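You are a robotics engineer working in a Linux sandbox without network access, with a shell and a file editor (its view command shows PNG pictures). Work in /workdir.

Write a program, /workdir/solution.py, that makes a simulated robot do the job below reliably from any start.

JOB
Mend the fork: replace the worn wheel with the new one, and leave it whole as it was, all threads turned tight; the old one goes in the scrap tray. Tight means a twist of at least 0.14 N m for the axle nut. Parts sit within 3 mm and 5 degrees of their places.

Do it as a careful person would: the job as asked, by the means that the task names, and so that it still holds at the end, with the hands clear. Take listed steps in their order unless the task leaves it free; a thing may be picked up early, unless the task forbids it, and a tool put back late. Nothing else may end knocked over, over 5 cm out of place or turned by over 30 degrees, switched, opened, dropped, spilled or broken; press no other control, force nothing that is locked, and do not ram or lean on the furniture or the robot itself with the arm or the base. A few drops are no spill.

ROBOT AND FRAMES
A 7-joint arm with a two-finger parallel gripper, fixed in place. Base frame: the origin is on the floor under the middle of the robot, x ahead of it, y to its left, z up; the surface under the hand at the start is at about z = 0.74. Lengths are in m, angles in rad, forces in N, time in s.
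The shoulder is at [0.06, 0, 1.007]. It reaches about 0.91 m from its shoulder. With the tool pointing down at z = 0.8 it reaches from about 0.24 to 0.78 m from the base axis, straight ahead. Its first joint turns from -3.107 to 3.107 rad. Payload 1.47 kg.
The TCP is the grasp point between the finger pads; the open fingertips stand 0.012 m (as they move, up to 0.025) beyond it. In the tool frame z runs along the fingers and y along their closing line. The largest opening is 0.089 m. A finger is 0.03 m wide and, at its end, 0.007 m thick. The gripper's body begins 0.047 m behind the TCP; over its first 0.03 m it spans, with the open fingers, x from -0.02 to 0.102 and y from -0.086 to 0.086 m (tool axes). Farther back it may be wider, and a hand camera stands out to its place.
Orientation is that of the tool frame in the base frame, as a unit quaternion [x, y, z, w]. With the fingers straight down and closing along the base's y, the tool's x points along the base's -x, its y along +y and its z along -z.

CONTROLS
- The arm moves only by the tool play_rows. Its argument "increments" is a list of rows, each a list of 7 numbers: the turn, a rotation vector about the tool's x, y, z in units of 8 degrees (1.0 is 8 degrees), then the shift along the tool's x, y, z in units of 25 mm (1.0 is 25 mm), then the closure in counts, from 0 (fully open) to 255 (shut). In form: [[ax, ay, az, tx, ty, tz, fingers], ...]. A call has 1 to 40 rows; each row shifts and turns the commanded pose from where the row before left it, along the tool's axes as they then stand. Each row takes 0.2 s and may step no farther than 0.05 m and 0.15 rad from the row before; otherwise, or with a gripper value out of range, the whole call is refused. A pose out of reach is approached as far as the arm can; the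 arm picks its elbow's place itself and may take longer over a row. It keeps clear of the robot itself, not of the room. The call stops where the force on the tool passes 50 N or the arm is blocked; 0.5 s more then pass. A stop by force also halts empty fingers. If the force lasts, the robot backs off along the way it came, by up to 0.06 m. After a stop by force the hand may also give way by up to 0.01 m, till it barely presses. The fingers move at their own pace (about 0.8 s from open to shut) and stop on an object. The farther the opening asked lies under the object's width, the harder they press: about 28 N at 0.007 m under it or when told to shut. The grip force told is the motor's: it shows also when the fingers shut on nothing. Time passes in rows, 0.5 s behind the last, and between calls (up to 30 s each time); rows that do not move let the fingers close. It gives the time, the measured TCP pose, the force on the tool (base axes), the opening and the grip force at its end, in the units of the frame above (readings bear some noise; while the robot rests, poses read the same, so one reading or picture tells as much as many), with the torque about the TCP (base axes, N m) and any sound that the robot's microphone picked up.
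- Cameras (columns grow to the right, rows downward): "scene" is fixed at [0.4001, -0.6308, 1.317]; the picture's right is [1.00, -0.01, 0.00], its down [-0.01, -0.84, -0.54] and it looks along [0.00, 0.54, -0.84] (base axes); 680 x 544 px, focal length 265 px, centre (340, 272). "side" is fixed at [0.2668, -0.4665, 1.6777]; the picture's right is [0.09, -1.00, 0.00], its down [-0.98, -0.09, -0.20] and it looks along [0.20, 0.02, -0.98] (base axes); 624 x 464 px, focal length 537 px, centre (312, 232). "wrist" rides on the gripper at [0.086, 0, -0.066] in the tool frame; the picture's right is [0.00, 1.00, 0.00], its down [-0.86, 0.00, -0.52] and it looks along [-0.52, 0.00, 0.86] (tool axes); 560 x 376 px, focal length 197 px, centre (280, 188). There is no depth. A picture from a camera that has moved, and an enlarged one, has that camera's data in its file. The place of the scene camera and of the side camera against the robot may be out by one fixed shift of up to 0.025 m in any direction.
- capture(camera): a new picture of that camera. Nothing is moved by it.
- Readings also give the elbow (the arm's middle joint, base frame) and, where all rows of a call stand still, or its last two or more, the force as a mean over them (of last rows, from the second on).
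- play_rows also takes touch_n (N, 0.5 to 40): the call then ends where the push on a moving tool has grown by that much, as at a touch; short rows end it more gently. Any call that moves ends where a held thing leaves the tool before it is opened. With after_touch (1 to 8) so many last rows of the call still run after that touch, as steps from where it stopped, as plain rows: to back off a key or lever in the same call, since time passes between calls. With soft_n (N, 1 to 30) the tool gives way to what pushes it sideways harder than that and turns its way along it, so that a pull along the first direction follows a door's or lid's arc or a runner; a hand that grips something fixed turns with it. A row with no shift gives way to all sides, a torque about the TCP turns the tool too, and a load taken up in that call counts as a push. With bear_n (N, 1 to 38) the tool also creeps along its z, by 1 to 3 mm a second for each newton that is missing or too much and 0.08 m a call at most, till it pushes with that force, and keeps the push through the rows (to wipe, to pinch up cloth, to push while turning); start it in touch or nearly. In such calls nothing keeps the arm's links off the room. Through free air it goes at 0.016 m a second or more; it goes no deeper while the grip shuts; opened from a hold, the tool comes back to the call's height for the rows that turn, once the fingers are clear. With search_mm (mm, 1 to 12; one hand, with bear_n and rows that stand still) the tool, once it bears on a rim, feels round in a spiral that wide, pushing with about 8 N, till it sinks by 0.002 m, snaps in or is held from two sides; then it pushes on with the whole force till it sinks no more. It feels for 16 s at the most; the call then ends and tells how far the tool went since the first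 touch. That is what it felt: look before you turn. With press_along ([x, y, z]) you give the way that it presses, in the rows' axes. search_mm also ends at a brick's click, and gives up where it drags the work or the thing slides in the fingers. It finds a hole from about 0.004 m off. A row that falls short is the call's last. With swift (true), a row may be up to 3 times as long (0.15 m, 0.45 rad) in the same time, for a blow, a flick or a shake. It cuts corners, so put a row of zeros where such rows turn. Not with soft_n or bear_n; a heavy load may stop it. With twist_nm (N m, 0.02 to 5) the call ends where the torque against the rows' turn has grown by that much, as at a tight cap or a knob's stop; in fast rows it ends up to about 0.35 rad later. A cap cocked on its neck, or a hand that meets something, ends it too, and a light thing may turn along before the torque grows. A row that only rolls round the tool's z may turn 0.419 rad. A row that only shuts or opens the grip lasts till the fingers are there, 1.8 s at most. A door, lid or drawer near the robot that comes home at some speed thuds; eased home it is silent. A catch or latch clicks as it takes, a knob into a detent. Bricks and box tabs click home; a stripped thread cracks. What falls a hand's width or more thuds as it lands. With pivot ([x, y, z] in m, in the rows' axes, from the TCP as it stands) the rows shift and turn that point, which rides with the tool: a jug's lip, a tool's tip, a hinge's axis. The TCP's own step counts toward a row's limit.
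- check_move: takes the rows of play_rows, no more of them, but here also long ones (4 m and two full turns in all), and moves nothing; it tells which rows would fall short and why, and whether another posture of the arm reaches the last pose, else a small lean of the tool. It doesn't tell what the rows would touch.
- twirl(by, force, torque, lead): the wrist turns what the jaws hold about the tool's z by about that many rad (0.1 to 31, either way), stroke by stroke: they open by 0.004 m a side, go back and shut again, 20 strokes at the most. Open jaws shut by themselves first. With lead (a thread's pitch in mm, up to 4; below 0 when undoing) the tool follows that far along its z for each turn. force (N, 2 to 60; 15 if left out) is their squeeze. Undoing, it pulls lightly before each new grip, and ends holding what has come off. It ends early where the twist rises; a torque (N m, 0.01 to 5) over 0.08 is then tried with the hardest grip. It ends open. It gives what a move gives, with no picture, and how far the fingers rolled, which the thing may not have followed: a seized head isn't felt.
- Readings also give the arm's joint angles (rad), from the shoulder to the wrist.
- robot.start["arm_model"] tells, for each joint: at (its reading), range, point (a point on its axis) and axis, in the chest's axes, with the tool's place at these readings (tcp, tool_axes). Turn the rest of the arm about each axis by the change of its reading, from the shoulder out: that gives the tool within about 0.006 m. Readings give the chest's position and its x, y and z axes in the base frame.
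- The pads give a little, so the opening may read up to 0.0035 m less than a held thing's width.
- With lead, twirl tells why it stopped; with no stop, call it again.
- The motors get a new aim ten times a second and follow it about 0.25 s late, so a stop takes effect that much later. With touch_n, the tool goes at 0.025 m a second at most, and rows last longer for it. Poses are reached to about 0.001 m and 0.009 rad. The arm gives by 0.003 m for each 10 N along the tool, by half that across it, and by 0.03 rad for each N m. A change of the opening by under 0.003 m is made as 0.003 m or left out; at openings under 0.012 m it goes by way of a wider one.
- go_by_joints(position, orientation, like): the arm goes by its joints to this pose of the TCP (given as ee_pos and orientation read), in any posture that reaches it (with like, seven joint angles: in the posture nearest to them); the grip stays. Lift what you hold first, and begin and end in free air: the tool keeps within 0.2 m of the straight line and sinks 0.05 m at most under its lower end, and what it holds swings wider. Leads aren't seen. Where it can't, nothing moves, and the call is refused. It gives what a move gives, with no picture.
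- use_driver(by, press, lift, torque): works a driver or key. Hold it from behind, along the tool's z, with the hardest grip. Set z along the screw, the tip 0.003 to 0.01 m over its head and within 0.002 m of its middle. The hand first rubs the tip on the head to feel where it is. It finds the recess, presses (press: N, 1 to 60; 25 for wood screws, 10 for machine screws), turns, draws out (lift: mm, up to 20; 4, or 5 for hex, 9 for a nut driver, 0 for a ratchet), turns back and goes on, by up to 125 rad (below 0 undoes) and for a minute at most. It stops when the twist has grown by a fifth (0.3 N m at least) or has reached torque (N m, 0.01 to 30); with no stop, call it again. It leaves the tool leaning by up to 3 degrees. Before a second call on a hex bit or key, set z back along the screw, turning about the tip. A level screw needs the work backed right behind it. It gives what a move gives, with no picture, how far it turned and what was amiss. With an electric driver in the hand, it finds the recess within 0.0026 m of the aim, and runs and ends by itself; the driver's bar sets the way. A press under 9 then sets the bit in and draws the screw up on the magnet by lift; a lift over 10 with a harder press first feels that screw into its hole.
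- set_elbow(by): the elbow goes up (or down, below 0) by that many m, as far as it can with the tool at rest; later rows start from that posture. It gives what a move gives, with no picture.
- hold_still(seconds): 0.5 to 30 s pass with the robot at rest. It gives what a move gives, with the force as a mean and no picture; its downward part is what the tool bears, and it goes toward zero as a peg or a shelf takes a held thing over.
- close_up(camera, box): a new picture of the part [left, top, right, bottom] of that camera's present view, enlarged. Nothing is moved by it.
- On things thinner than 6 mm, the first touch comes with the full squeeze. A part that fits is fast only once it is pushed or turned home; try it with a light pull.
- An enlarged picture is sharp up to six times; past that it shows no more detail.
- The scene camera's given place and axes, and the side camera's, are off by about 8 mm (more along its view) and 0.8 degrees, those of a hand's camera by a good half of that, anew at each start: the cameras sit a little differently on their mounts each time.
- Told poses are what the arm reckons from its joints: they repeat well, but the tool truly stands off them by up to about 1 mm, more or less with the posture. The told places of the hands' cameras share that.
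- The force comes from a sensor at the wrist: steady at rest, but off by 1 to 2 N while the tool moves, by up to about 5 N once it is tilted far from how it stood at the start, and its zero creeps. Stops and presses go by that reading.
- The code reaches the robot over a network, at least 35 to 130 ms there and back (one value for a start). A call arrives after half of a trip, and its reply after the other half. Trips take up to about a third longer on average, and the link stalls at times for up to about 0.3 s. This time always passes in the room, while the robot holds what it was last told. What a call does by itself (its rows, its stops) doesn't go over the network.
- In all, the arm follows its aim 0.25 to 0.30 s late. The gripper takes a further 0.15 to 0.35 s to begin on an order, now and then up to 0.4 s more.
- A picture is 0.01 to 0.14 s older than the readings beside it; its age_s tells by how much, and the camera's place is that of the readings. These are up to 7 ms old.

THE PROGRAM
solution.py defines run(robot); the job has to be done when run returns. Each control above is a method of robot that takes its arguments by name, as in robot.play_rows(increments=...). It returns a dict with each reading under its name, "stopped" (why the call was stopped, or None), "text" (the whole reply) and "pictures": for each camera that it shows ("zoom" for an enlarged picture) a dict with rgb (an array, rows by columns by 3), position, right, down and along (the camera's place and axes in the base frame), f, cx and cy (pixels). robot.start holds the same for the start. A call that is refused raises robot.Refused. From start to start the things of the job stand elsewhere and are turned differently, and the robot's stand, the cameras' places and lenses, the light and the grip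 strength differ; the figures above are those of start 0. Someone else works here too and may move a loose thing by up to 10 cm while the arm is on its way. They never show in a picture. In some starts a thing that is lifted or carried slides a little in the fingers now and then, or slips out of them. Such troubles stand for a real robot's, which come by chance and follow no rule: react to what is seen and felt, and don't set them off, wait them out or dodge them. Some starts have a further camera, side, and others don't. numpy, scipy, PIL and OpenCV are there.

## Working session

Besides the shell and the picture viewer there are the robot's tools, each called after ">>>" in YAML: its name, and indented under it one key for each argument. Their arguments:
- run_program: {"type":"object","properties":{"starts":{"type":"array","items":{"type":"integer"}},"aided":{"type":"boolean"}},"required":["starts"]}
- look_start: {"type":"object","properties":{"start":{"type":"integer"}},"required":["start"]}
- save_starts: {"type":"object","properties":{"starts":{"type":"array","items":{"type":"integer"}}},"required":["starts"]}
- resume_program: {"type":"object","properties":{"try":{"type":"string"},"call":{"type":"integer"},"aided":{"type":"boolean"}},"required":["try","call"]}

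Start 0 reads:
time_s: 0.0
ee_pos: [0.2897, -0.3668, 1.1141]
orientation: [0.0, 1.0, 0.0, 0.001]
force: [0.0, 0.0, 0.0]
torque: [0.0, 0.0, 0.0]
finger_gap: 0.0887
gripper_force: 0.0
joint angles: [-0.998, -0.143, -0.012, 1.775, 0.0, 1.51, 2.131]
elbow: [0.0651, -0.009, 1.3041]
chest position: [-0.0, 0.0001, 1.0071]
chest axes: [[1.0, 0.0, 0.0], [0.0, 1.0, 0.0], [0.0, 0.0, 1.0]]
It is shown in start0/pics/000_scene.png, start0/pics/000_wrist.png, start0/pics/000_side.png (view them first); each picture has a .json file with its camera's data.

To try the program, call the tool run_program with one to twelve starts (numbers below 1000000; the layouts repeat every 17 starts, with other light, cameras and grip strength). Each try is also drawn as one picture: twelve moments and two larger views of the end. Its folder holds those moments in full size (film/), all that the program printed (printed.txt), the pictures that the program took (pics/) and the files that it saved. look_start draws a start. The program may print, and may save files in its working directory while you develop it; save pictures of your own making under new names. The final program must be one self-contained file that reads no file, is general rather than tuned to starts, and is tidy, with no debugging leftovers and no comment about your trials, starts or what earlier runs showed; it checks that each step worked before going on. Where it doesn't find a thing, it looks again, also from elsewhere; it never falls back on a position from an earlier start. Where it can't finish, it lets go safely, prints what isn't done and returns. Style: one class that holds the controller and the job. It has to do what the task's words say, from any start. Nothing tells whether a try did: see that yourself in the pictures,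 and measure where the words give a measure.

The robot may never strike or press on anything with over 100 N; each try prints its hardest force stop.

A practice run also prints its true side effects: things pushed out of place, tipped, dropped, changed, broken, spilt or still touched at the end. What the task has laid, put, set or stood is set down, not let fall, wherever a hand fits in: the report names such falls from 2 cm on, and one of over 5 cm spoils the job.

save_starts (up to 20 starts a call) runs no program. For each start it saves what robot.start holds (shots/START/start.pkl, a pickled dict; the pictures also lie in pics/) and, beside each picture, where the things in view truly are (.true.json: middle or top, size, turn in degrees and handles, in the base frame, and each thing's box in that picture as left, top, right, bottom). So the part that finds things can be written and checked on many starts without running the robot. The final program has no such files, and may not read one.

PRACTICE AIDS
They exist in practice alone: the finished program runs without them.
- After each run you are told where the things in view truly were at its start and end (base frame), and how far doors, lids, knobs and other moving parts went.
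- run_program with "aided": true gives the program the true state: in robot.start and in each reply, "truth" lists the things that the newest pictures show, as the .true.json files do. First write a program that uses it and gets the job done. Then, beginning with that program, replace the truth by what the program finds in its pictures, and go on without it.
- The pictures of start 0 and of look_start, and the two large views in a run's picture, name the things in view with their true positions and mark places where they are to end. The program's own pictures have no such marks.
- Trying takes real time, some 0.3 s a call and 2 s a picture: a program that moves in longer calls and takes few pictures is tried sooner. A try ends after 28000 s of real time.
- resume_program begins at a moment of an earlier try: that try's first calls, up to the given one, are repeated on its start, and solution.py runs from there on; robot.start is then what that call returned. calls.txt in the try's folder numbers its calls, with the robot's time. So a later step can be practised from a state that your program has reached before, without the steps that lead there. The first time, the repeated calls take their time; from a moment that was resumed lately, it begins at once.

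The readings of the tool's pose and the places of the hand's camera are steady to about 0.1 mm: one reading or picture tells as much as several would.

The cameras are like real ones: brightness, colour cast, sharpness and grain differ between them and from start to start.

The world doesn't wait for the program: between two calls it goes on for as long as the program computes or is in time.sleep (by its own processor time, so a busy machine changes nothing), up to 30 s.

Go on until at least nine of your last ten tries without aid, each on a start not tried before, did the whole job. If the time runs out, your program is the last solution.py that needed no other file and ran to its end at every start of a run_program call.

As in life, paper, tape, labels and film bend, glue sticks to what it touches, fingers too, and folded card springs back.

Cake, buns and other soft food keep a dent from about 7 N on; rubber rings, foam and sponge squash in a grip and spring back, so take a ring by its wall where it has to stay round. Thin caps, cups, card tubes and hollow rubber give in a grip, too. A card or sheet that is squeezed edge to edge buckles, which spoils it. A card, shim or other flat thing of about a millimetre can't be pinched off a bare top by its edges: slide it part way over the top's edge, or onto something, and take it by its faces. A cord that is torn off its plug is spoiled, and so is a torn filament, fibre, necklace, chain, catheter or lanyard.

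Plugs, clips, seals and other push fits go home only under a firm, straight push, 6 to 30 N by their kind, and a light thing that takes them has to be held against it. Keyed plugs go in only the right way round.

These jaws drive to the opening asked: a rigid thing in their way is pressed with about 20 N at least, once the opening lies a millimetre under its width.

```bash
cd /workdir; ls -laR . | head -50; cat start0/pics/*.json; nproc; python3 -V
```

```text
.:
total 16
drwxr-xr-x  4 agent agent 4096 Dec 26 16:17 .
drwxr-xr-x 22 root  root  4096 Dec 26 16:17 ..
drwxr-xr-x  2 agent agent 4096 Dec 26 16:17 pics
drwxr-xr-x  3 agent agent 4096 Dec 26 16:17 start0

./pics:
total 8
drwxr-xr-x 2 agent agent 4096 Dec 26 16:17 .
drwxr-xr-x 4 agent agent 4096 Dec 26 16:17 ..

./start0:
total 12
drwxr-xr-x 3 agent agent 4096 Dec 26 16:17 .
drwxr-xr-x 4 agent agent 4096 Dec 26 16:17 ..
drwxr-xr-x 2 agent agent 4096 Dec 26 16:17 pics

./start0/pics:
total 1224
drwxr-xr-x 2 agent agent   4096 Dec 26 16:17 .
drwxr-xr-x 3 agent agent   4096 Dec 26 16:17 ..
-rw-r--r-- 1 agent agent    195 Jan  1  1970 000_scene.json
-rw-r--r-- 1 agent agent 525236 Jan  1  1970 000_scene.png
-rw-r--r-- 1 agent agent    197 Jan  1  1970 000_side.json
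-rw-r--r-- 1 agent agent 416136 Jan  1  1970 000_side.png
-rw-r--r-- 1 agent agent    197 Jan  1  1970 000_wrist.json
-rw-r--r-- 1 agent agent 283446 Jan  1  1970 000_wrist.png
{"position": [0.4001, -0.6308, 1.317], "right": [1.0, -0.0078, 0.0], "down": [-0.0066, -0.8408, -0.5414], "along": [0.0042, 0.5413, -0.8408], "f": 264.8, "cx": 340.0, "cy": 272.0, "age_s": 0.072}{"position": [0.2668, -0.4665, 1.6777], "right": [0.0899, -0.996, 0.0], "down": [-0.9754, -0.088, -0.2019], "along": [0.2011, 0.0182, -0.9794], "f": 536.7, "cx": 312.0, "cy": 232.0, "age_s": 0.065}{"position": [0.2039, -0.3669, 1.1799], "right": [0.001, 1.0, -0.0002], "down": [0.8557, -0.0007, 0.5175], "along": [0.5175, -0.0007, -0.8557], "f": 197.0, "cx": 280.0, "cy": 188.0, "age_s": 0.093}2
Python 3.13.15
```

View /workdir/start0/pics/000_scene.png

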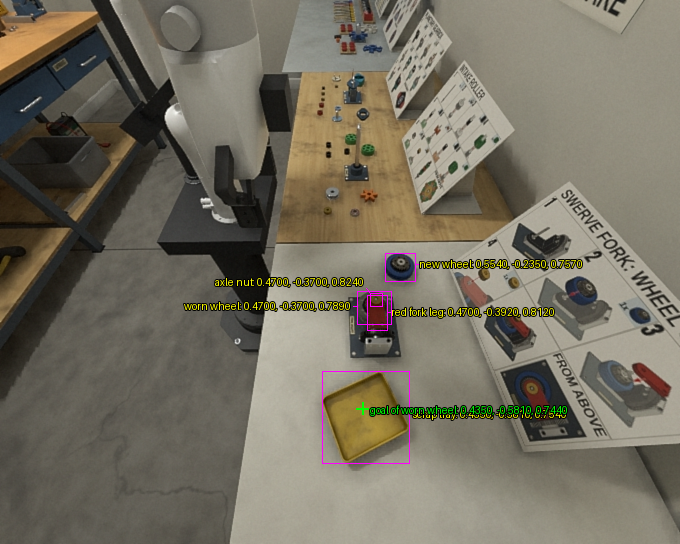

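View /workdir/start0/pics/000_wrist.png

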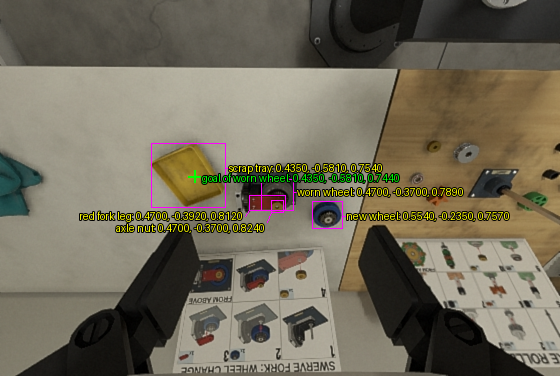

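View /workdir/start0/pics/000_side.png

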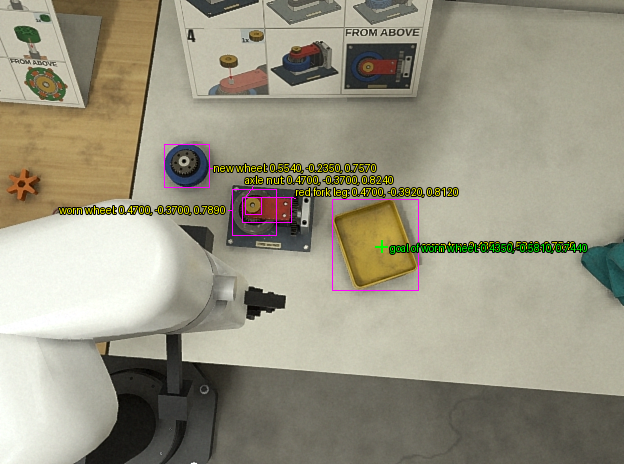

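>>> save_starts:
  starts: [0,1,2,3,4,5,6,7,8,9,10,11,12,13,14,15,16]

```text
shots/0: start.pkl, pics/000_scene.true.json, pics/000_wrist.true.json, pics/000_side.true.json
shots/1: start.pkl, pics/000_scene.true.json, pics/000_wrist.true.json, pics/000_side.true.json
shots/2: start.pkl, pics/000_scene.true.json, pics/000_wrist.true.json, pics/000_side.true.json
shots/3: start.pkl, pics/000_scene.true.json, pics/000_wrist.true.json, pics/000_side.true.json
shots/4: start.pkl, pics/000_scene.true.json, pics/000_wrist.true.json, pics/000_side.true.json
shots/5: start.pkl, pics/000_scene.true.json, pics/000_wrist.true.json, pics/000_side.true.json
shots/6: start.pkl, pics/000_scene.true.json, pics/000_wrist.true.json, pics/000_side.true.json
shots/7: start.pkl, pics/000_scene.true.json, pics/000_wrist.true.json, pics/000_side.true.json
shots/8: start.pkl, pics/000_scene.true.json, pics/000_wrist.true.json, pics/000_side.true.json
shots/9: start.pkl, pics/000_scene.true.json, pics/000_wrist.true.json, pics/000_side.true.json
shots/10: start.pkl, pics/000_scene.true.json, pics/000_wrist.true.json, pics/000_side.true.json
shots/11: start.pkl, pics/000_scene.true.json, pics/000_wrist.true.json, pics/000_side.true.json
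shots/12: start.pkl, pics/000_scene.true.json, pics/000_wrist.true.json, pics/000_side.true.json
shots/13: start.pkl, pics/000_scene.true.json, pics/000_wrist.true.json, pics/000_side.true.json
shots/14: start.pkl, pics/000_scene.true.json, pics/000_wrist.true.json, pics/000_side.true.json
shots/15: start.pkl, pics/000_scene.true.json, pics/000_wrist.true.json, pics/000_side.true.json
shots/16: start.pkl, pics/000_scene.true.json, pics/000_wrist.true.json, pics/000_side.true.json
```

```bash
cd /workdir; ls shots/0 shots/0/pics; cat shots/0/pics/000_scene.true.json; echo; python3 -c "
import pickle,numpy as np
s=pickle.load(open('shots/0/start.pkl','rb'))
for k,v in s.items():
    if k=='pictures':
        for c,p in v.items(): print(c,{a:(b.shape if a=='rgb' else b) for a,b in p.items()})
    else: print(k,v)
"
python3 -c "
import json,pickle
for i in range(17):
    s=pickle.load(open(f'shots/{i}/start.pkl','rb'))
    print(i,s['ee_pos'],s['orientation'],{c:(p['rgb'].shape,p['f'],p['position']) for c,p in s['pictures'].items()})
"
```

```text
shots/0:
pics
start.pkl

shots/0/pics:
000_scene.json
000_scene.png
000_scene.true.json
000_side.json
000_side.png
000_side.true.json
000_wrist.json
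000_wrist.png
000_wrist.true.json
{"time_s": 0.0, "things": [{"name": "new wheel", "centre": [0.554, -0.235, 0.757], "size": [0.076, 0.076, 0.035], "yaw": -13.0, "tilt": 0, "foot_top_z": [0.74, 0.775], "box": [385, 253, 415, 281]}, {"name": "red fork leg", "centre": [0.47, -0.392, 0.812], "size": [0.08, 0.036, 0.01], "yaw": -90.0, "tilt": 1, "foot_top_z": [0.806, 0.817], "box": [367, 295, 387, 330]}, {"name": "axle nut", "centre": [0.47, -0.37, 0.824], "size": [0.026, 0.026, 0.013], "yaw": -90.0, "tilt": 0, "foot_top_z": [0.817, 0.83], "box": [370, 293, 382, 306]}, {"name": "worn wheel", "centre": [0.47, -0.37, 0.789], "size": [0.076, 0.076, 0.035], "yaw": -90.0, "tilt": 0, "foot_top_z": [0.771, 0.806], "box": [357, 291, 391, 324]}, {"name": "scrap tray", "top": [0.435, -0.581, 0.744], "size": [0.109, 0.129], "yaw": -68.0}, {"name": "scrap tray", "centre": [0.435, -0.581, 0.754], "size": [0.115, 0.135, 0.028], "yaw": -68.0, "tilt": 0, "foot_top_z": [0.74, 0.768], "box": [322, 371, 409, 463]}]}
stopped None
text time_s: 0.0
ee_pos: [0.2897, -0.3668, 1.1141]
orientation: [0.0, 1.0, 0.0, 0.001]
force: [0.0, 0.0, 0.0]
torque: [0.0, 0.0, 0.0]
finger_gap: 0.0887
gripper_force: 0.0
joint angles: [-0.998, -0.143, -0.012, 1.775, 0.0, 1.51, 2.131]
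elbow: [0.0651, -0.009, 1.3041]
chest position: [-0.0, 0.0001, 1.0071]
chest axes: [[1.0, 0.0, 0.0], [0.0, 1.0, 0.0], [0.0, 0.0, 1.0]]
time_s 0.0
ee_pos [0.2897, -0.3668, 1.1141]
orientation [0.0, 1.0, 0.0, 0.001]
force [0.0, 0.0, 0.0]
torque [0.0, 0.0, 0.0]
finger_gap 0.0887
gripper_force 0.0
joint angles [-0.998, -0.143, -0.012, 1.775, 0.0, 1.51, 2.131]
elbow [0.0651, -0.009, 1.3041]
chest position [-0.0, 0.0001, 1.0071]
chest axes [[1.0, 0.0, 0.0], [0.0, 1.0, 0.0], [0.0, 0.0, 1.0]]
scene {'position': array([ 0.4001, -0.6308,  1.317 ]), 'right': array([ 1.    , -0.0078,  0.    ]), 'down': array([-0.0066, -0.8408, -0.5414]), 'along': array([ 0.0042,  0.5413, -0.8408]), 'f': 264.8, 'cx': 340.0, 'cy': 272.0, 'age_s': 0.072, 'rgb': (544, 680, 3)}
wrist {'position': array([ 0.2039, -0.3669,  1.1799]), 'right': array([ 1.e-03,  1.e+00, -2.e-04]), 'down': array([ 8.557e-01, -7.000e-04,  5.175e-01]), 'along': array([ 5.175e-01, -7.000e-04, -8.557e-01]), 'f': 197.0, 'cx': 280.0, 'cy': 188.0, 'age_s': 0.093, 'rgb': (376, 560, 3)}
side {'position': array([ 0.2668, -0.4665,  1.6777]), 'right': array([ 0.0899, -0.996 ,  0.    ]), 'down': array([-0.9754, -0.088 , -0.2019]), 'along': array([ 0.2011,  0.0182, -0.9794]), 'f': 536.7, 'cx': 312.0, 'cy': 232.0, 'age_s': 0.065, 'rgb': (464, 624, 3)}
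arm_model {'at': [-0.99815, -0.14259, -0.01257, 1.77448, -0.00035, 1.50988, 2.13105], 'range': [[-3.05433, 3.05433], [-2.02458, 2.05949], [-3.05433, 3.05433], [-0.05236, 3.15905], [-3.05433, 3.05433], [-1.65806, 3.10669], [-3.05433, 3.05433]], 'point': [[0.06, 0.0, 0.0], [0.06, 0.0, 0.0], [0.0374, 0.035, 0.29], [0.065, -0.009, 0.2975], [0.2491, -0.3027, 0.354], [0.2491, -0.3027, 0.354], [0.2896, -0.367, 0.2569]], 'axis': [[0.0, 0.0, 1.0], [0.8405, 0.5419, 0.0], [-0.077, 0.1195, 0.9898], [0.8471, 0.5314, 0.0018], [0.5305, -0.8455, -0.061], [0.8471, 0.5314, 0.0014], [0.0011, 0.0009, -1.0]], 'slides': [False, False, False, False, False, False, False], 'tcp': [0.2898, -0.3668, 0.1071], 'tool_axes': [[-1.0, -0.0001, -0.0011], [-0.0001, 1.0, 0.0009], [0.0011, 0.0009, -1.0]]}
0 [0.2897, -0.3668, 1.1141] [0.0, 1.0, 0.0, 0.001] {'scene': ((544, 680, 3), 264.8, array([ 0.4001, -0.6308,  1.317 ])), 'wrist': ((376, 560, 3), 197.0, array([ 0.2039, -0.3669,  1.1799])), 'side': ((464, 624, 3), 536.7, array([ 0.2668, -0.4665,  1.6777]))}
1 [0.4363, -0.1538, 1.081] [0.0, 1.0, 0.0, 0.0] {'scene': ((544, 680, 3), 301.8, array([ 0.0725, -0.4899,  1.3213])), 'wrist': ((376, 560, 3), 197.0, array([ 0.35  , -0.1543,  1.1471])), 'side': ((464, 624, 3), 481.9, array([ 0.2489, -0.4323,  1.7555]))}
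2 [0.3771, 0.2951, 1.1164] [0.0, 1.0, 0.0, 0.0] {'scene': ((544, 680, 3), 339.9, array([0.0643, 0.6343, 1.4784])), 'wrist': ((376, 560, 3), 197.0, array([0.2911, 0.2952, 1.1828])), 'side': ((464, 624, 3), 574.0, array([0.076 , 0.3433, 1.6329]))}
3 [-0.0902, 0.4019, 1.0322] [0.0, 1.0, 0.0, 0.0] {'scene': ((544, 680, 3), 295.7, array([0.0499, 0.6301, 1.3174])), 'wrist': ((376, 560, 3), 197.0, array([-0.1773,  0.4016,  1.0983])), 'side': ((464, 624, 3), 637.4, array([0.1645, 0.2034, 1.7049]))}
4 [0.3904, 0.2487, 1.1203] [0.0, 1.0, 0.0, 0.0] {'scene': ((544, 680, 3), 308.0, array([0.0541, 0.6325, 1.4762])), 'wrist': ((376, 560, 3), 197.0, array([0.3046, 0.2488, 1.1863])), 'side': ((464, 624, 3), 637.4, array([0.4698, 0.3126, 1.6373]))}
5 [0.3626, 0.392, 1.082] [0.0, 1.0, 0.0, 0.0] {'scene': ((544, 680, 3), 306.8, array([0.2385, 0.6402, 1.3182])), 'wrist': ((376, 560, 3), 197.0, array([0.2755, 0.3916, 1.1478])), 'side': ((464, 624, 3), 559.0, array([0.5315, 0.2501, 1.7517]))}
6 [-0.0298, 0.4873, 1.1101] [0.0, 1.0, -0.001, 0.0] {'scene': ((544, 680, 3), 327.5, array([0.382 , 0.6495, 1.4762])), 'wrist': ((376, 560, 3), 197.0, array([-0.1159,  0.4869,  1.1761])), 'side': ((464, 624, 3), 566.8, array([0.1994, 0.4936, 1.68  ]))}
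7 [0.3073, 0.3836, 1.058] [0.0, 1.0, 0.0, 0.0] {'scene': ((544, 680, 3), 340.6, array([0.4033, 0.6299, 1.3178])), 'wrist': ((376, 560, 3), 197.0, array([0.2204, 0.3832, 1.1239])), 'side': ((464, 624, 3), 612.6, array([0.2156, 0.6695, 1.6701]))}
8 [0.452, 0.1993, 1.0467] [0.0, 1.0, 0.0, 0.0] {'scene': ((544, 680, 3), 313.2, array([0.2379, 0.6369, 1.3191])), 'wrist': ((376, 560, 3), 197.0, array([0.3655, 0.1989, 1.1128])), 'side': ((464, 624, 3), 637.4, array([0.2745, 0.0447, 2.0778]))}
9 [0.2611, -0.2882, 1.0559] [0.0, 1.0, 0.0, 0.0] {'scene': ((544, 680, 3), 261.3, array([ 0.0747, -0.496 ,  1.3216])), 'wrist': ((376, 560, 3), 197.0, array([ 0.1746, -0.2876,  1.1217])), 'side': ((464, 624, 3), 576.2, array([ 0.2465, -0.4634,  1.7046]))}
10 [0.1969, 0.4136, 1.0502] [-0.002, 1.0, -0.001, 0.0] {'scene': ((544, 680, 3), 281.3, array([ 0.397 , -0.4714,  1.326 ])), 'wrist': ((376, 560, 3), 197.0, array([0.1112, 0.4136, 1.1164])), 'side': ((464, 624, 3), 477.3, array([0.1452, 0.4044, 1.7133]))}
11 [0.4195, 0.1203, 1.044] [0.0, 1.0, -0.001, 0.0] {'scene': ((544, 680, 3), 258.8, array([0.2362, 0.6418, 1.4764])), 'wrist': ((376, 560, 3), 197.0, array([0.3335, 0.121 , 1.1099])), 'side': ((464, 624, 3), 505.9, array([0.1475, 0.4322, 1.7343]))}
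12 [0.2484, -0.3723, 1.0772] [-0.001, 1.0, 0.0, 0.0] {'scene': ((544, 680, 3), 278.0, array([ 0.2264, -0.6508,  1.4719])), 'wrist': ((376, 560, 3), 197.0, array([ 0.1613, -0.3722,  1.1433])), 'side': ((464, 624, 3), 560.2, array([ 0.3593, -0.2681,  1.6658]))}
13 [0.4467, -0.0207, 1.0727] [0.001, 1.0, 0.001, 0.0] {'scene': ((544, 680, 3), 313.3, array([0.0603, 0.6217, 1.4881])), 'wrist': ((376, 560, 3), 197.0, array([ 0.3611, -0.0208,  1.1386])), 'side': ((464, 624, 3), 476.3, array([ 0.6638, -0.0786,  1.7401]))}
14 [0.4277, 0.1769, 1.0734] [0.0, 1.0, 0.0, 0.001] {'scene': ((544, 680, 3), 296.8, array([0.2367, 0.6345, 1.4796])), 'wrist': ((376, 560, 3), 197.0, array([0.3414, 0.1764, 1.1393])), 'side': ((464, 624, 3), 506.4, array([0.1543, 0.3813, 1.6786]))}
15 [0.4417, 0.0155, 1.0571] [0.0, 1.0, 0.0, 0.0] {'scene': ((544, 680, 3), 266.2, array([0.2371, 0.4887, 1.3178])), 'wrist': ((376, 560, 3), 197.0, array([0.3542, 0.0158, 1.1228])), 'side': ((464, 624, 3), 532.8, array([0.3575, 0.3735, 1.743 ]))}
16 [0.4038, -0.0577, 1.0583] [-0.001, 1.0, 0.0, 0.0] {'scene': ((544, 680, 3), 328.2, array([ 0.0662, -0.4904,  1.4768])), 'wrist': ((376, 560, 3), 197.0, array([ 0.3173, -0.0573,  1.1244])), 'side': ((464, 624, 3), 616.9, array([ 0.1471, -0.1948,  1.6424]))}
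```

```bash
cd /workdir; python3 -c "
import json,pickle,cv2,numpy as np
for i in range(17):
    seen={}
    for c in ['scene','wrist','side']:
        for t in json.load(open(f'shots/{i}/pics/000_{c}.true.json'))['things']:
            if 'centre' in t: seen.setdefault(t['name'],[t,[]])[1].append(c[:2])
    print(i)
    for n,(t,cs) in seen.items(): print('   ',n,t['centre'],t['size'],t['yaw'],t['tilt'],t['foot_top_z'],cs)
ims=[]
for i in range(17):
    s=pickle.load(open(f'shots/{i}/start.pkl','rb'))
    im=s['pictures']['wrist']['rgb'][:,:,::-1].copy()
    cv2.putText(im,str(i),(5,25),0,0.8,(0,0,255),2)
    ims.append(im)
ims.append(ims[0]*0)
cv2.imwrite('pics/w_a.png',np.vstack([np.hstack(ims[r*3:r*3+3]) for r in range(3)]))
cv2.imwrite('pics/w_b.png',np.vstack([np.hstack(ims[r*3:r*3+3]) for r in range(3,6)]))
"
```

```text
0
    new wheel [0.554, -0.235, 0.757] [0.076, 0.076, 0.035] -13.0 0 [0.74, 0.775] ['sc', 'wr', 'si']
    red fork leg [0.47, -0.392, 0.812] [0.08, 0.036, 0.01] -90.0 1 [0.806, 0.817] ['sc', 'wr', 'si']
    axle nut [0.47, -0.37, 0.824] [0.026, 0.026, 0.013] -90.0 0 [0.817, 0.83] ['sc', 'wr', 'si']
    worn wheel [0.47, -0.37, 0.789] [0.076, 0.076, 0.035] -90.0 0 [0.771, 0.806] ['sc', 'wr', 'si']
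    scrap tray [0.435, -0.581, 0.754] [0.115, 0.135, 0.028] -68.0 0 [0.74, 0.768] ['sc', 'wr', 'si']
1
    new wheel [0.366, -0.179, 0.757] [0.076, 0.076, 0.035] 135.0 0 [0.74, 0.775] ['sc', 'wr', 'si']
    red fork leg [0.47, -0.392, 0.812] [0.08, 0.036, 0.01] -90.0 1 [0.806, 0.817] ['sc', 'wr', 'si']
    axle nut [0.47, -0.37, 0.824] [0.026, 0.026, 0.013] -90.0 0 [0.817, 0.83] ['sc', 'wr', 'si']
    worn wheel [0.47, -0.37, 0.789] [0.076, 0.076, 0.035] -90.0 0 [0.771, 0.806] ['sc', 'wr', 'si']
    roller bearing [0.445, -0.02, 0.744] [0.032, 0.032, 0.009] 71.0 0 [0.74, 0.749] ['sc', 'wr', 'si']
    shaft nut [0.36, -0.015, 0.747] [0.026, 0.026, 0.013] -90.0 0 [0.74, 0.753] ['sc', 'wr', 'si']
    orange star wheel [0.495, 0.055, 0.747] [0.058, 0.051, 0.014] 2.0 0 [0.74, 0.754] ['sc', 'wr', 'si']
    belt pulley [0.375, 0.065, 0.748] [0.043, 0.043, 0.017] -90.0 0 [0.74, 0.757] ['sc', 'wr', 'si']
    roller shaft [0.46, 0.18, 0.83] [0.026, 0.026, 0.168] -90.0 0 [0.746, 0.914] ['sc', 'wr', 'si']
2
    new wheel [0.267, 0.523, 0.757] [0.076, 0.076, 0.035] 92.0 0 [0.74, 0.775] ['sc', 'wr', 'si']
    red fork leg [0.397, 0.409, 0.812] [0.08, 0.036, 0.01] -45.0 1 [0.806, 0.817] ['sc', 'wr', 'si']
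    axle nut [0.382, 0.424, 0.824] [0.026, 0.026, 0.013] -45.0 0 [0.817, 0.83] ['sc', 'wr', 'si']
    worn wheel [0.382, 0.424, 0.789] [0.076, 0.076, 0.035] -45.0 0 [0.771, 0.806] ['sc', 'wr', 'si']
    scrap tray [0.49, 0.231, 0.754] [0.115, 0.135, 0.028] -48.0 0 [0.74, 0.768] ['sc', 'wr', 'si']
    fork leaflet [0.581, 0.513, 0.873] [0.42, 0.193, 0.265] -46.0 0 [0.74, 1.005] ['sc', 'wr', 'si']
3
    new wheel [0.198, 0.596, 0.757] [0.076, 0.076, 0.035] -54.0 0 [0.74, 0.775] ['sc', 'wr', 'si']
    red fork leg [0.342, 0.52, 0.812] [0.08, 0.036, 0.01] 0.0 1 [0.806, 0.817] ['sc', 'wr', 'si']
    axle nut [0.32, 0.52, 0.824] [0.026, 0.026, 0.013] 0.0 0 [0.817, 0.83] ['sc', 'wr', 'si']
    worn wheel [0.32, 0.52, 0.789] [0.076, 0.076, 0.035] 0.0 0 [0.771, 0.806] ['sc', 'wr', 'si']
    roller shaft [-0.23, 0.51, 0.83] [0.026, 0.026, 0.168] 0.0 0 [0.746, 0.914] ['sc', 'wr', 'si']
    belt pulley [-0.115, 0.425, 0.748] [0.043, 0.043, 0.017] 0.0 0 [0.74, 0.757] ['sc', 'wr', 'si']
    shaft nut [-0.035, 0.41, 0.747] [0.026, 0.026, 0.013] 0.0 0 [0.74, 0.753] ['sc', 'wr', 'si']
    roller bearing [-0.03, 0.495, 0.744] [0.032, 0.032, 0.009] 161.0 0 [0.74, 0.749] ['sc', 'wr', 'si']
    orange star wheel [-0.105, 0.545, 0.747] [0.058, 0.051, 0.014] 92.0 0 [0.74, 0.754] ['sc', 'wr', 'si']
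    green intake wheel [-0.36, 0.56, 0.75] [0.051, 0.051, 0.02] 46.0 0 [0.74, 0.76] ['sc', 'wr', 'si']
4
    new wheel [0.105, 0.603, 0.757] [0.076, 0.076, 0.035] 10.0 0 [0.74, 0.775] ['sc', 'wr', 'si']
    red fork leg [0.242, 0.52, 0.812] [0.08, 0.036, 0.01] 0.0 1 [0.806, 0.817] ['sc', 'wr', 'si']
    axle nut [0.22, 0.52, 0.824] [0.026, 0.026, 0.013] 0.0 0 [0.817, 0.83] ['sc', 'wr', 'si']
    worn wheel [0.22, 0.52, 0.789] [0.076, 0.076, 0.035] 0.0 0 [0.771, 0.806] ['sc', 'wr', 'si']
    scrap tray [0.396, 0.478, 0.754] [0.115, 0.135, 0.028] -5.0 0 [0.74, 0.768] ['sc', 'wr', 'si']
5
    new wheel [0.226, 0.336, 0.757] [0.076, 0.076, 0.035] -55.0 0 [0.74, 0.775] ['sc', 'wr', 'si']
    red fork leg [0.442, 0.52, 0.812] [0.08, 0.036, 0.01] 0.0 1 [0.806, 0.817] ['sc', 'wr', 'si']
    axle nut [0.42, 0.52, 0.824] [0.026, 0.026, 0.013] 0.0 0 [0.817, 0.83] ['sc', 'wr', 'si']
    worn wheel [0.42, 0.52, 0.789] [0.076, 0.076, 0.035] 0.0 0 [0.771, 0.806] ['sc', 'wr', 'si']
    scrap tray [0.648, 0.471, 0.754] [0.115, 0.135, 0.028] 8.0 0 [0.74, 0.768] ['sc', 'wr', 'si']
    shaft nut [0.065, 0.41, 0.747] [0.026, 0.026, 0.013] 0.0 0 [0.74, 0.753] ['sc', 'wr', 'si']
6
    new wheel [-0.001, 0.675, 0.757] [0.076, 0.076, 0.035] -151.0 0 [0.74, 0.775] ['sc', 'wr', 'si']
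    red fork leg [0.142, 0.62, 0.812] [0.08, 0.036, 0.01] 0.0 1 [0.806, 0.817] ['sc', 'wr', 'si']
    axle nut [0.12, 0.62, 0.824] [0.026, 0.026, 0.013] 0.0 0 [0.817, 0.83] ['sc', 'wr', 'si']
    worn wheel [0.12, 0.62, 0.789] [0.076, 0.076, 0.035] 0.0 0 [0.771, 0.806] ['sc', 'wr', 'si']
    shaft nut [-0.235, 0.51, 0.747] [0.026, 0.026, 0.013] 0.0 0 [0.74, 0.753] ['sc', 'wr', 'si']
    roller bearing [-0.23, 0.595, 0.744] [0.032, 0.032, 0.009] 161.0 0 [0.74, 0.749] ['sc', 'wr', 'si']
7
    new wheel [0.37, 0.482, 0.757] [0.076, 0.076, 0.035] -19.0 0 [0.74, 0.775] ['sc', 'wr', 'si']
    red fork leg [0.52, 0.458, 0.812] [0.08, 0.036, 0.01] -90.0 1 [0.806, 0.817] ['sc', 'wr', 'si']
    axle nut [0.52, 0.48, 0.824] [0.026, 0.026, 0.013] -90.0 0 [0.817, 0.83] ['sc', 'wr', 'si']
    worn wheel [0.52, 0.48, 0.789] [0.076, 0.076, 0.035] -90.0 0 [0.771, 0.806] ['sc', 'wr', 'si']
    scrap tray [0.524, 0.275, 0.754] [0.115, 0.135, 0.028] -116.0 0 [0.74, 0.768] ['sc', 'wr', 'si']
8
    new wheel [0.257, 0.345, 0.757] [0.076, 0.076, 0.035] 131.0 0 [0.74, 0.775] ['sc', 'wr', 'si']
    red fork leg [0.468, 0.338, 0.812] [0.08, 0.036, 0.01] -45.0 1 [0.806, 0.817] ['sc', 'wr', 'si']
    axle nut [0.453, 0.354, 0.824] [0.026, 0.026, 0.013] -45.0 0 [0.817, 0.83] ['sc', 'wr', 'si']
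    worn wheel [0.453, 0.354, 0.789] [0.076, 0.076, 0.035] -45.0 0 [0.771, 0.806] ['sc', 'wr', 'si']
    scrap tray [0.607, 0.202, 0.754] [0.115, 0.135, 0.028] -45.0 0 [0.74, 0.768] ['sc', 'wr', 'si']
9
    new wheel [0.361, -0.262, 0.757] [0.076, 0.076, 0.035] 125.0 0 [0.74, 0.775] ['sc', 'wr', 'si']
    red fork leg [0.47, -0.392, 0.812] [0.08, 0.036, 0.01] -90.0 1 [0.806, 0.817] ['sc', 'wr', 'si']
    axle nut [0.47, -0.37, 0.824] [0.026, 0.026, 0.013] -90.0 0 [0.817, 0.83] ['sc', 'wr', 'si']
    worn wheel [0.47, -0.37, 0.789] [0.076, 0.076, 0.035] -90.0 0 [0.771, 0.806] ['sc', 'wr', 'si']
    shaft nut [0.36, -0.015, 0.747] [0.026, 0.026, 0.013] -90.0 0 [0.74, 0.753] ['sc', 'wr', 'si']
10
    new wheel [0.312, 0.526, 0.757] [0.076, 0.076, 0.035] 164.0 0 [0.74, 0.775] ['sc', 'wr', 'si']
    red fork leg [0.47, 0.408, 0.812] [0.08, 0.036, 0.01] -90.0 1 [0.806, 0.817] ['sc', 'wr', 'si']
    axle nut [0.47, 0.43, 0.824] [0.026, 0.026, 0.013] -90.0 0 [0.817, 0.83] ['sc', 'wr', 'si']
    worn wheel [0.47, 0.43, 0.789] [0.076, 0.076, 0.035] -90.0 0 [0.771, 0.806] ['sc', 'wr', 'si']
    scrap tray [0.409, 0.226, 0.754] [0.115, 0.135, 0.028] -103.0 0 [0.74, 0.768] ['sc', 'wr', 'si']
11
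    new wheel [0.159, 0.579, 0.757] [0.076, 0.076, 0.035] -13.0 0 [0.74, 0.775] ['sc', 'wr', 'si']
    red fork leg [0.327, 0.55, 0.812] [0.08, 0.036, 0.01] -45.0 1 [0.806, 0.817] ['sc', 'wr', 'si']
    axle nut [0.311, 0.566, 0.824] [0.026, 0.026, 0.013] -45.0 0 [0.817, 0.83] ['sc', 'wr', 'si']
    worn wheel [0.311, 0.566, 0.789] [0.076, 0.076, 0.035] -45.0 0 [0.771, 0.806] ['sc', 'wr', 'si']
    scrap tray [0.449, 0.386, 0.754] [0.115, 0.135, 0.028] -77.0 0 [0.74, 0.768] ['sc', 'wr', 'si']
12
    new wheel [0.448, -0.337, 0.757] [0.076, 0.076, 0.035] 153.0 0 [0.74, 0.775] ['sc', 'wr', 'si']
    red fork leg [0.52, -0.492, 0.812] [0.08, 0.036, 0.01] -90.0 1 [0.806, 0.817] ['sc', 'wr', 'si']
    axle nut [0.52, -0.47, 0.824] [0.026, 0.026, 0.013] -90.0 0 [0.817, 0.83] ['sc', 'wr', 'si']
    worn wheel [0.52, -0.47, 0.789] [0.076, 0.076, 0.035] -90.0 0 [0.771, 0.806] ['sc', 'wr', 'si']
    scrap tray [0.399, -0.631, 0.754] [0.115, 0.135, 0.028] -58.0 0 [0.74, 0.768] ['sc', 'wr', 'si']
    shaft nut [0.41, -0.115, 0.747] [0.026, 0.026, 0.013] -90.0 0 [0.74, 0.753] ['sc', 'wr', 'si']
13
    new wheel [0.551, 0.223, 0.757] [0.076, 0.076, 0.035] 42.0 0 [0.74, 0.775] ['sc', 'wr', 'si']
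    red fork leg [0.716, 0.161, 0.812] [0.08, 0.036, 0.01] -45.0 1 [0.806, 0.817] ['sc', 'wr', 'si']
    axle nut [0.7, 0.177, 0.824] [0.026, 0.026, 0.013] -45.0 0 [0.817, 0.83] ['sc', 'wr', 'si']
    worn wheel [0.7, 0.177, 0.789] [0.076, 0.076, 0.035] -45.0 0 [0.771, 0.806] ['sc', 'wr', 'si']
    scrap tray [0.742, -0.041, 0.754] [0.115, 0.135, 0.028] -59.0 0 [0.74, 0.768] ['sc', 'wr', 'si']
14
    new wheel [0.312, 0.4, 0.757] [0.076, 0.076, 0.035] -118.0 0 [0.74, 0.775] ['sc', 'wr', 'si']
    red fork leg [0.47, 0.408, 0.812] [0.08, 0.036, 0.01] -90.0 1 [0.806, 0.817] ['sc', 'wr', 'si']
    axle nut [0.47, 0.43, 0.824] [0.026, 0.026, 0.013] -90.0 0 [0.817, 0.83] ['sc', 'wr', 'si']
    worn wheel [0.47, 0.43, 0.789] [0.076, 0.076, 0.035] -90.0 0 [0.771, 0.806] ['sc', 'wr', 'si']
    scrap tray [0.504, 0.249, 0.754] [0.115, 0.135, 0.028] -73.0 0 [0.74, 0.768] ['sc', 'wr', 'si']
    fork leaflet [0.714, 0.357, 0.873] [0.42, 0.193, 0.265] -88.0 0 [0.74, 1.005] ['sc', 'wr', 'si']
15
    new wheel [0.385, 0.55, 0.757] [0.076, 0.076, 0.035] -145.0 0 [0.74, 0.775] ['sc', 'wr', 'si']
    red fork leg [0.47, 0.408, 0.812] [0.08, 0.036, 0.01] -90.0 1 [0.806, 0.817] ['sc', 'wr', 'si']
    axle nut [0.47, 0.43, 0.824] [0.026, 0.026, 0.013] -90.0 0 [0.817, 0.83] ['sc', 'wr', 'si']
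    worn wheel [0.47, 0.43, 0.789] [0.076, 0.076, 0.035] -90.0 0 [0.771, 0.806] ['sc', 'wr', 'si']
    scrap tray [0.461, 0.241, 0.754] [0.115, 0.135, 0.028] -103.0 0 [0.74, 0.768] ['sc', 'wr', 'si']Traceback (most recent call last):
  File "<string>", line 9, in <module>
    for n,(t,cs) in seen.items(): print('   ',n,t['centre'],t['size'],t['yaw'],t['tilt'],t['foot_top_z'],cs)
                                                            ~^^^^^^^^
KeyError: 'size'
```

View /workdir/pics/w_a.png

```text
The path /workdir/pics/w_a.png does not exist. Please provide a valid path.
```

View /workdir/pics/w_b.png

```text
The path /workdir/pics/w_b.png does not exist. Please provide a valid path.
```

```bash
cd /workdir; mkdir -p my; cat shots/15/pics/000_scene.true.json; echo; cat shots/16/pics/000_scene.true.json; python3 -c "
import json,pickle,cv2,numpy as np
for cam in ['wrist','scene','side']:
  ims=[]
  for i in range(17):
    s=pickle.load(open(f'shots/{i}/start.pkl','rb'))
    im=s['pictures'][cam]['rgb'][:,:,::-1].copy()
    cv2.putText(im,str(i),(5,25),0,0.8,(0,0,255),2)
    ims.append(im)
  ims.append(ims[0]*0)
  cv2.imwrite(f'my/{cam}_a.png',np.vstack([np.hstack(ims[r*3:r*3+3]) for r in range(3)]))
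  cv2.imwrite(f'my/{cam}_b.png',np.vstack([np.hstack(ims[r*3:r*3+3]) for r in range(3,6)]))
"
```

```text
{"time_s": 0.0, "things": [{"name": "new wheel", "centre": [0.385, 0.55, 0.757], "size": [0.076, 0.076, 0.035], "yaw": -145.0, "tilt": 0, "foot_top_z": [0.74, 0.775], "box": [250, 397, 294, 445]}, {"name": "red fork leg", "centre": [0.47, 0.408, 0.812], "size": [0.08, 0.036, 0.01], "yaw": -90.0, "tilt": 1, "foot_top_z": [0.806, 0.817], "box": [294, 314, 334, 347]}, {"name": "axle nut", "centre": [0.47, 0.43, 0.824], "size": [0.026, 0.026, 0.013], "yaw": -90.0, "tilt": 0, "foot_top_z": [0.817, 0.83], "box": [295, 327, 309, 342]}, {"name": "worn wheel", "centre": [0.47, 0.43, 0.789], "size": [0.076, 0.076, 0.035], "yaw": -90.0, "tilt": 0, "foot_top_z": [0.771, 0.806], "box": [286, 324, 323, 363]}, {"name": "scrap tray", "top": [0.461, 0.241, 0.744], "size": [0.109, 0.129], "yaw": -103.0}, {"name": "scrap tray", "centre": [0.461, 0.241, 0.754], "size": [0.115, 0.135, 0.028], "yaw": -103.0, "tilt": 0, "foot_top_z": [0.74, 0.768], "box": [346, 276, 414, 342]}, {"name": "teal camp t-shirt", "centre": [0.45, -0.298, 0.766], "corners": [[0.326, -0.332, 0.746], [0.457, -0.431, 0.77], [0.564, -0.263, 0.743], [0.437, -0.149, 0.748]], "top_z": 0.821, "own_corners": [[0.395, -0.321, 0.746], [0.42, -0.274, 0.742], [0.459, -0.331, 0.741], [0.449, -0.152, 0.747]], "lies_open": 0.2, "neck": [0.49, -0.26, 0.742], "box": [483, 187, 571, 252]}]}
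{"time_s": 0.0, "things": [{"name": "new wheel", "centre": [0.498, -0.221, 0.757], "size": [0.076, 0.076, 0.035], "yaw": -77.0, "tilt": 0, "foot_top_z": [0.74, 0.775], "box": [316, 245, 344, 273]}, {"name": "red fork leg", "centre": [0.47, -0.392, 0.812], "size": [0.08, 0.036, 0.01], "yaw": -90.0, "tilt": 1, "foot_top_z": [0.806, 0.817], "box": [369, 274, 404, 298]}, {"name": "axle nut", "centre": [0.47, -0.37, 0.824], "size": [0.026, 0.026, 0.013], "yaw": -90.0, "tilt": 0, "foot_top_z": [0.817, 0.83], "box": [372, 271, 383, 282]}, {"name": "worn wheel", "centre": [0.47, -0.37, 0.789], "size": [0.076, 0.076, 0.035], "yaw": -90.0, "tilt": 0, "foot_top_z": [0.771, 0.806], "box": [360, 270, 389, 301]}, {"name": "scrap tray", "top": [0.334, -0.513, 0.744], "size": [0.109, 0.129], "yaw": -62.0}, {"name": "shaft nut", "centre": [0.36, -0.015, 0.747], "size": [0.026, 0.026, 0.013], "yaw": -90.0, "tilt": 0, "foot_top_z": [0.74, 0.753], "box": [231, 259, 242, 269]}, {"name": "roller bearing", "centre": [0.445, -0.02, 0.744], "size": [0.032, 0.032, 0.009], "yaw": 71.0, "tilt": 0, "foot_top_z": [0.74, 0.749], "box": [253, 239, 264, 249]}, {"name": "belt pulley", "centre": [0.375, 0.065, 0.748], "size": [0.043, 0.043, 0.017], "yaw": -90.0, "tilt": 0, "foot_top_z": [0.74, 0.757], "box": [209, 240, 226, 256]}, {"name": "roller shaft", "centre": [0.46, 0.18, 0.83], "size": [0.026, 0.026, 0.168], "yaw": -90.0, "tilt": 0, "foot_top_z": [0.746, 0.914], "box": [184, 166, 210, 210]}, {"name": "orange star wheel", "centre": [0.495, 0.055, 0.747], "size": [0.058, 0.051, 0.014], "yaw": 2.0, "tilt": 0, "foot_top_z": [0.74, 0.754], "box": [238, 213, 259, 229]}]}
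```

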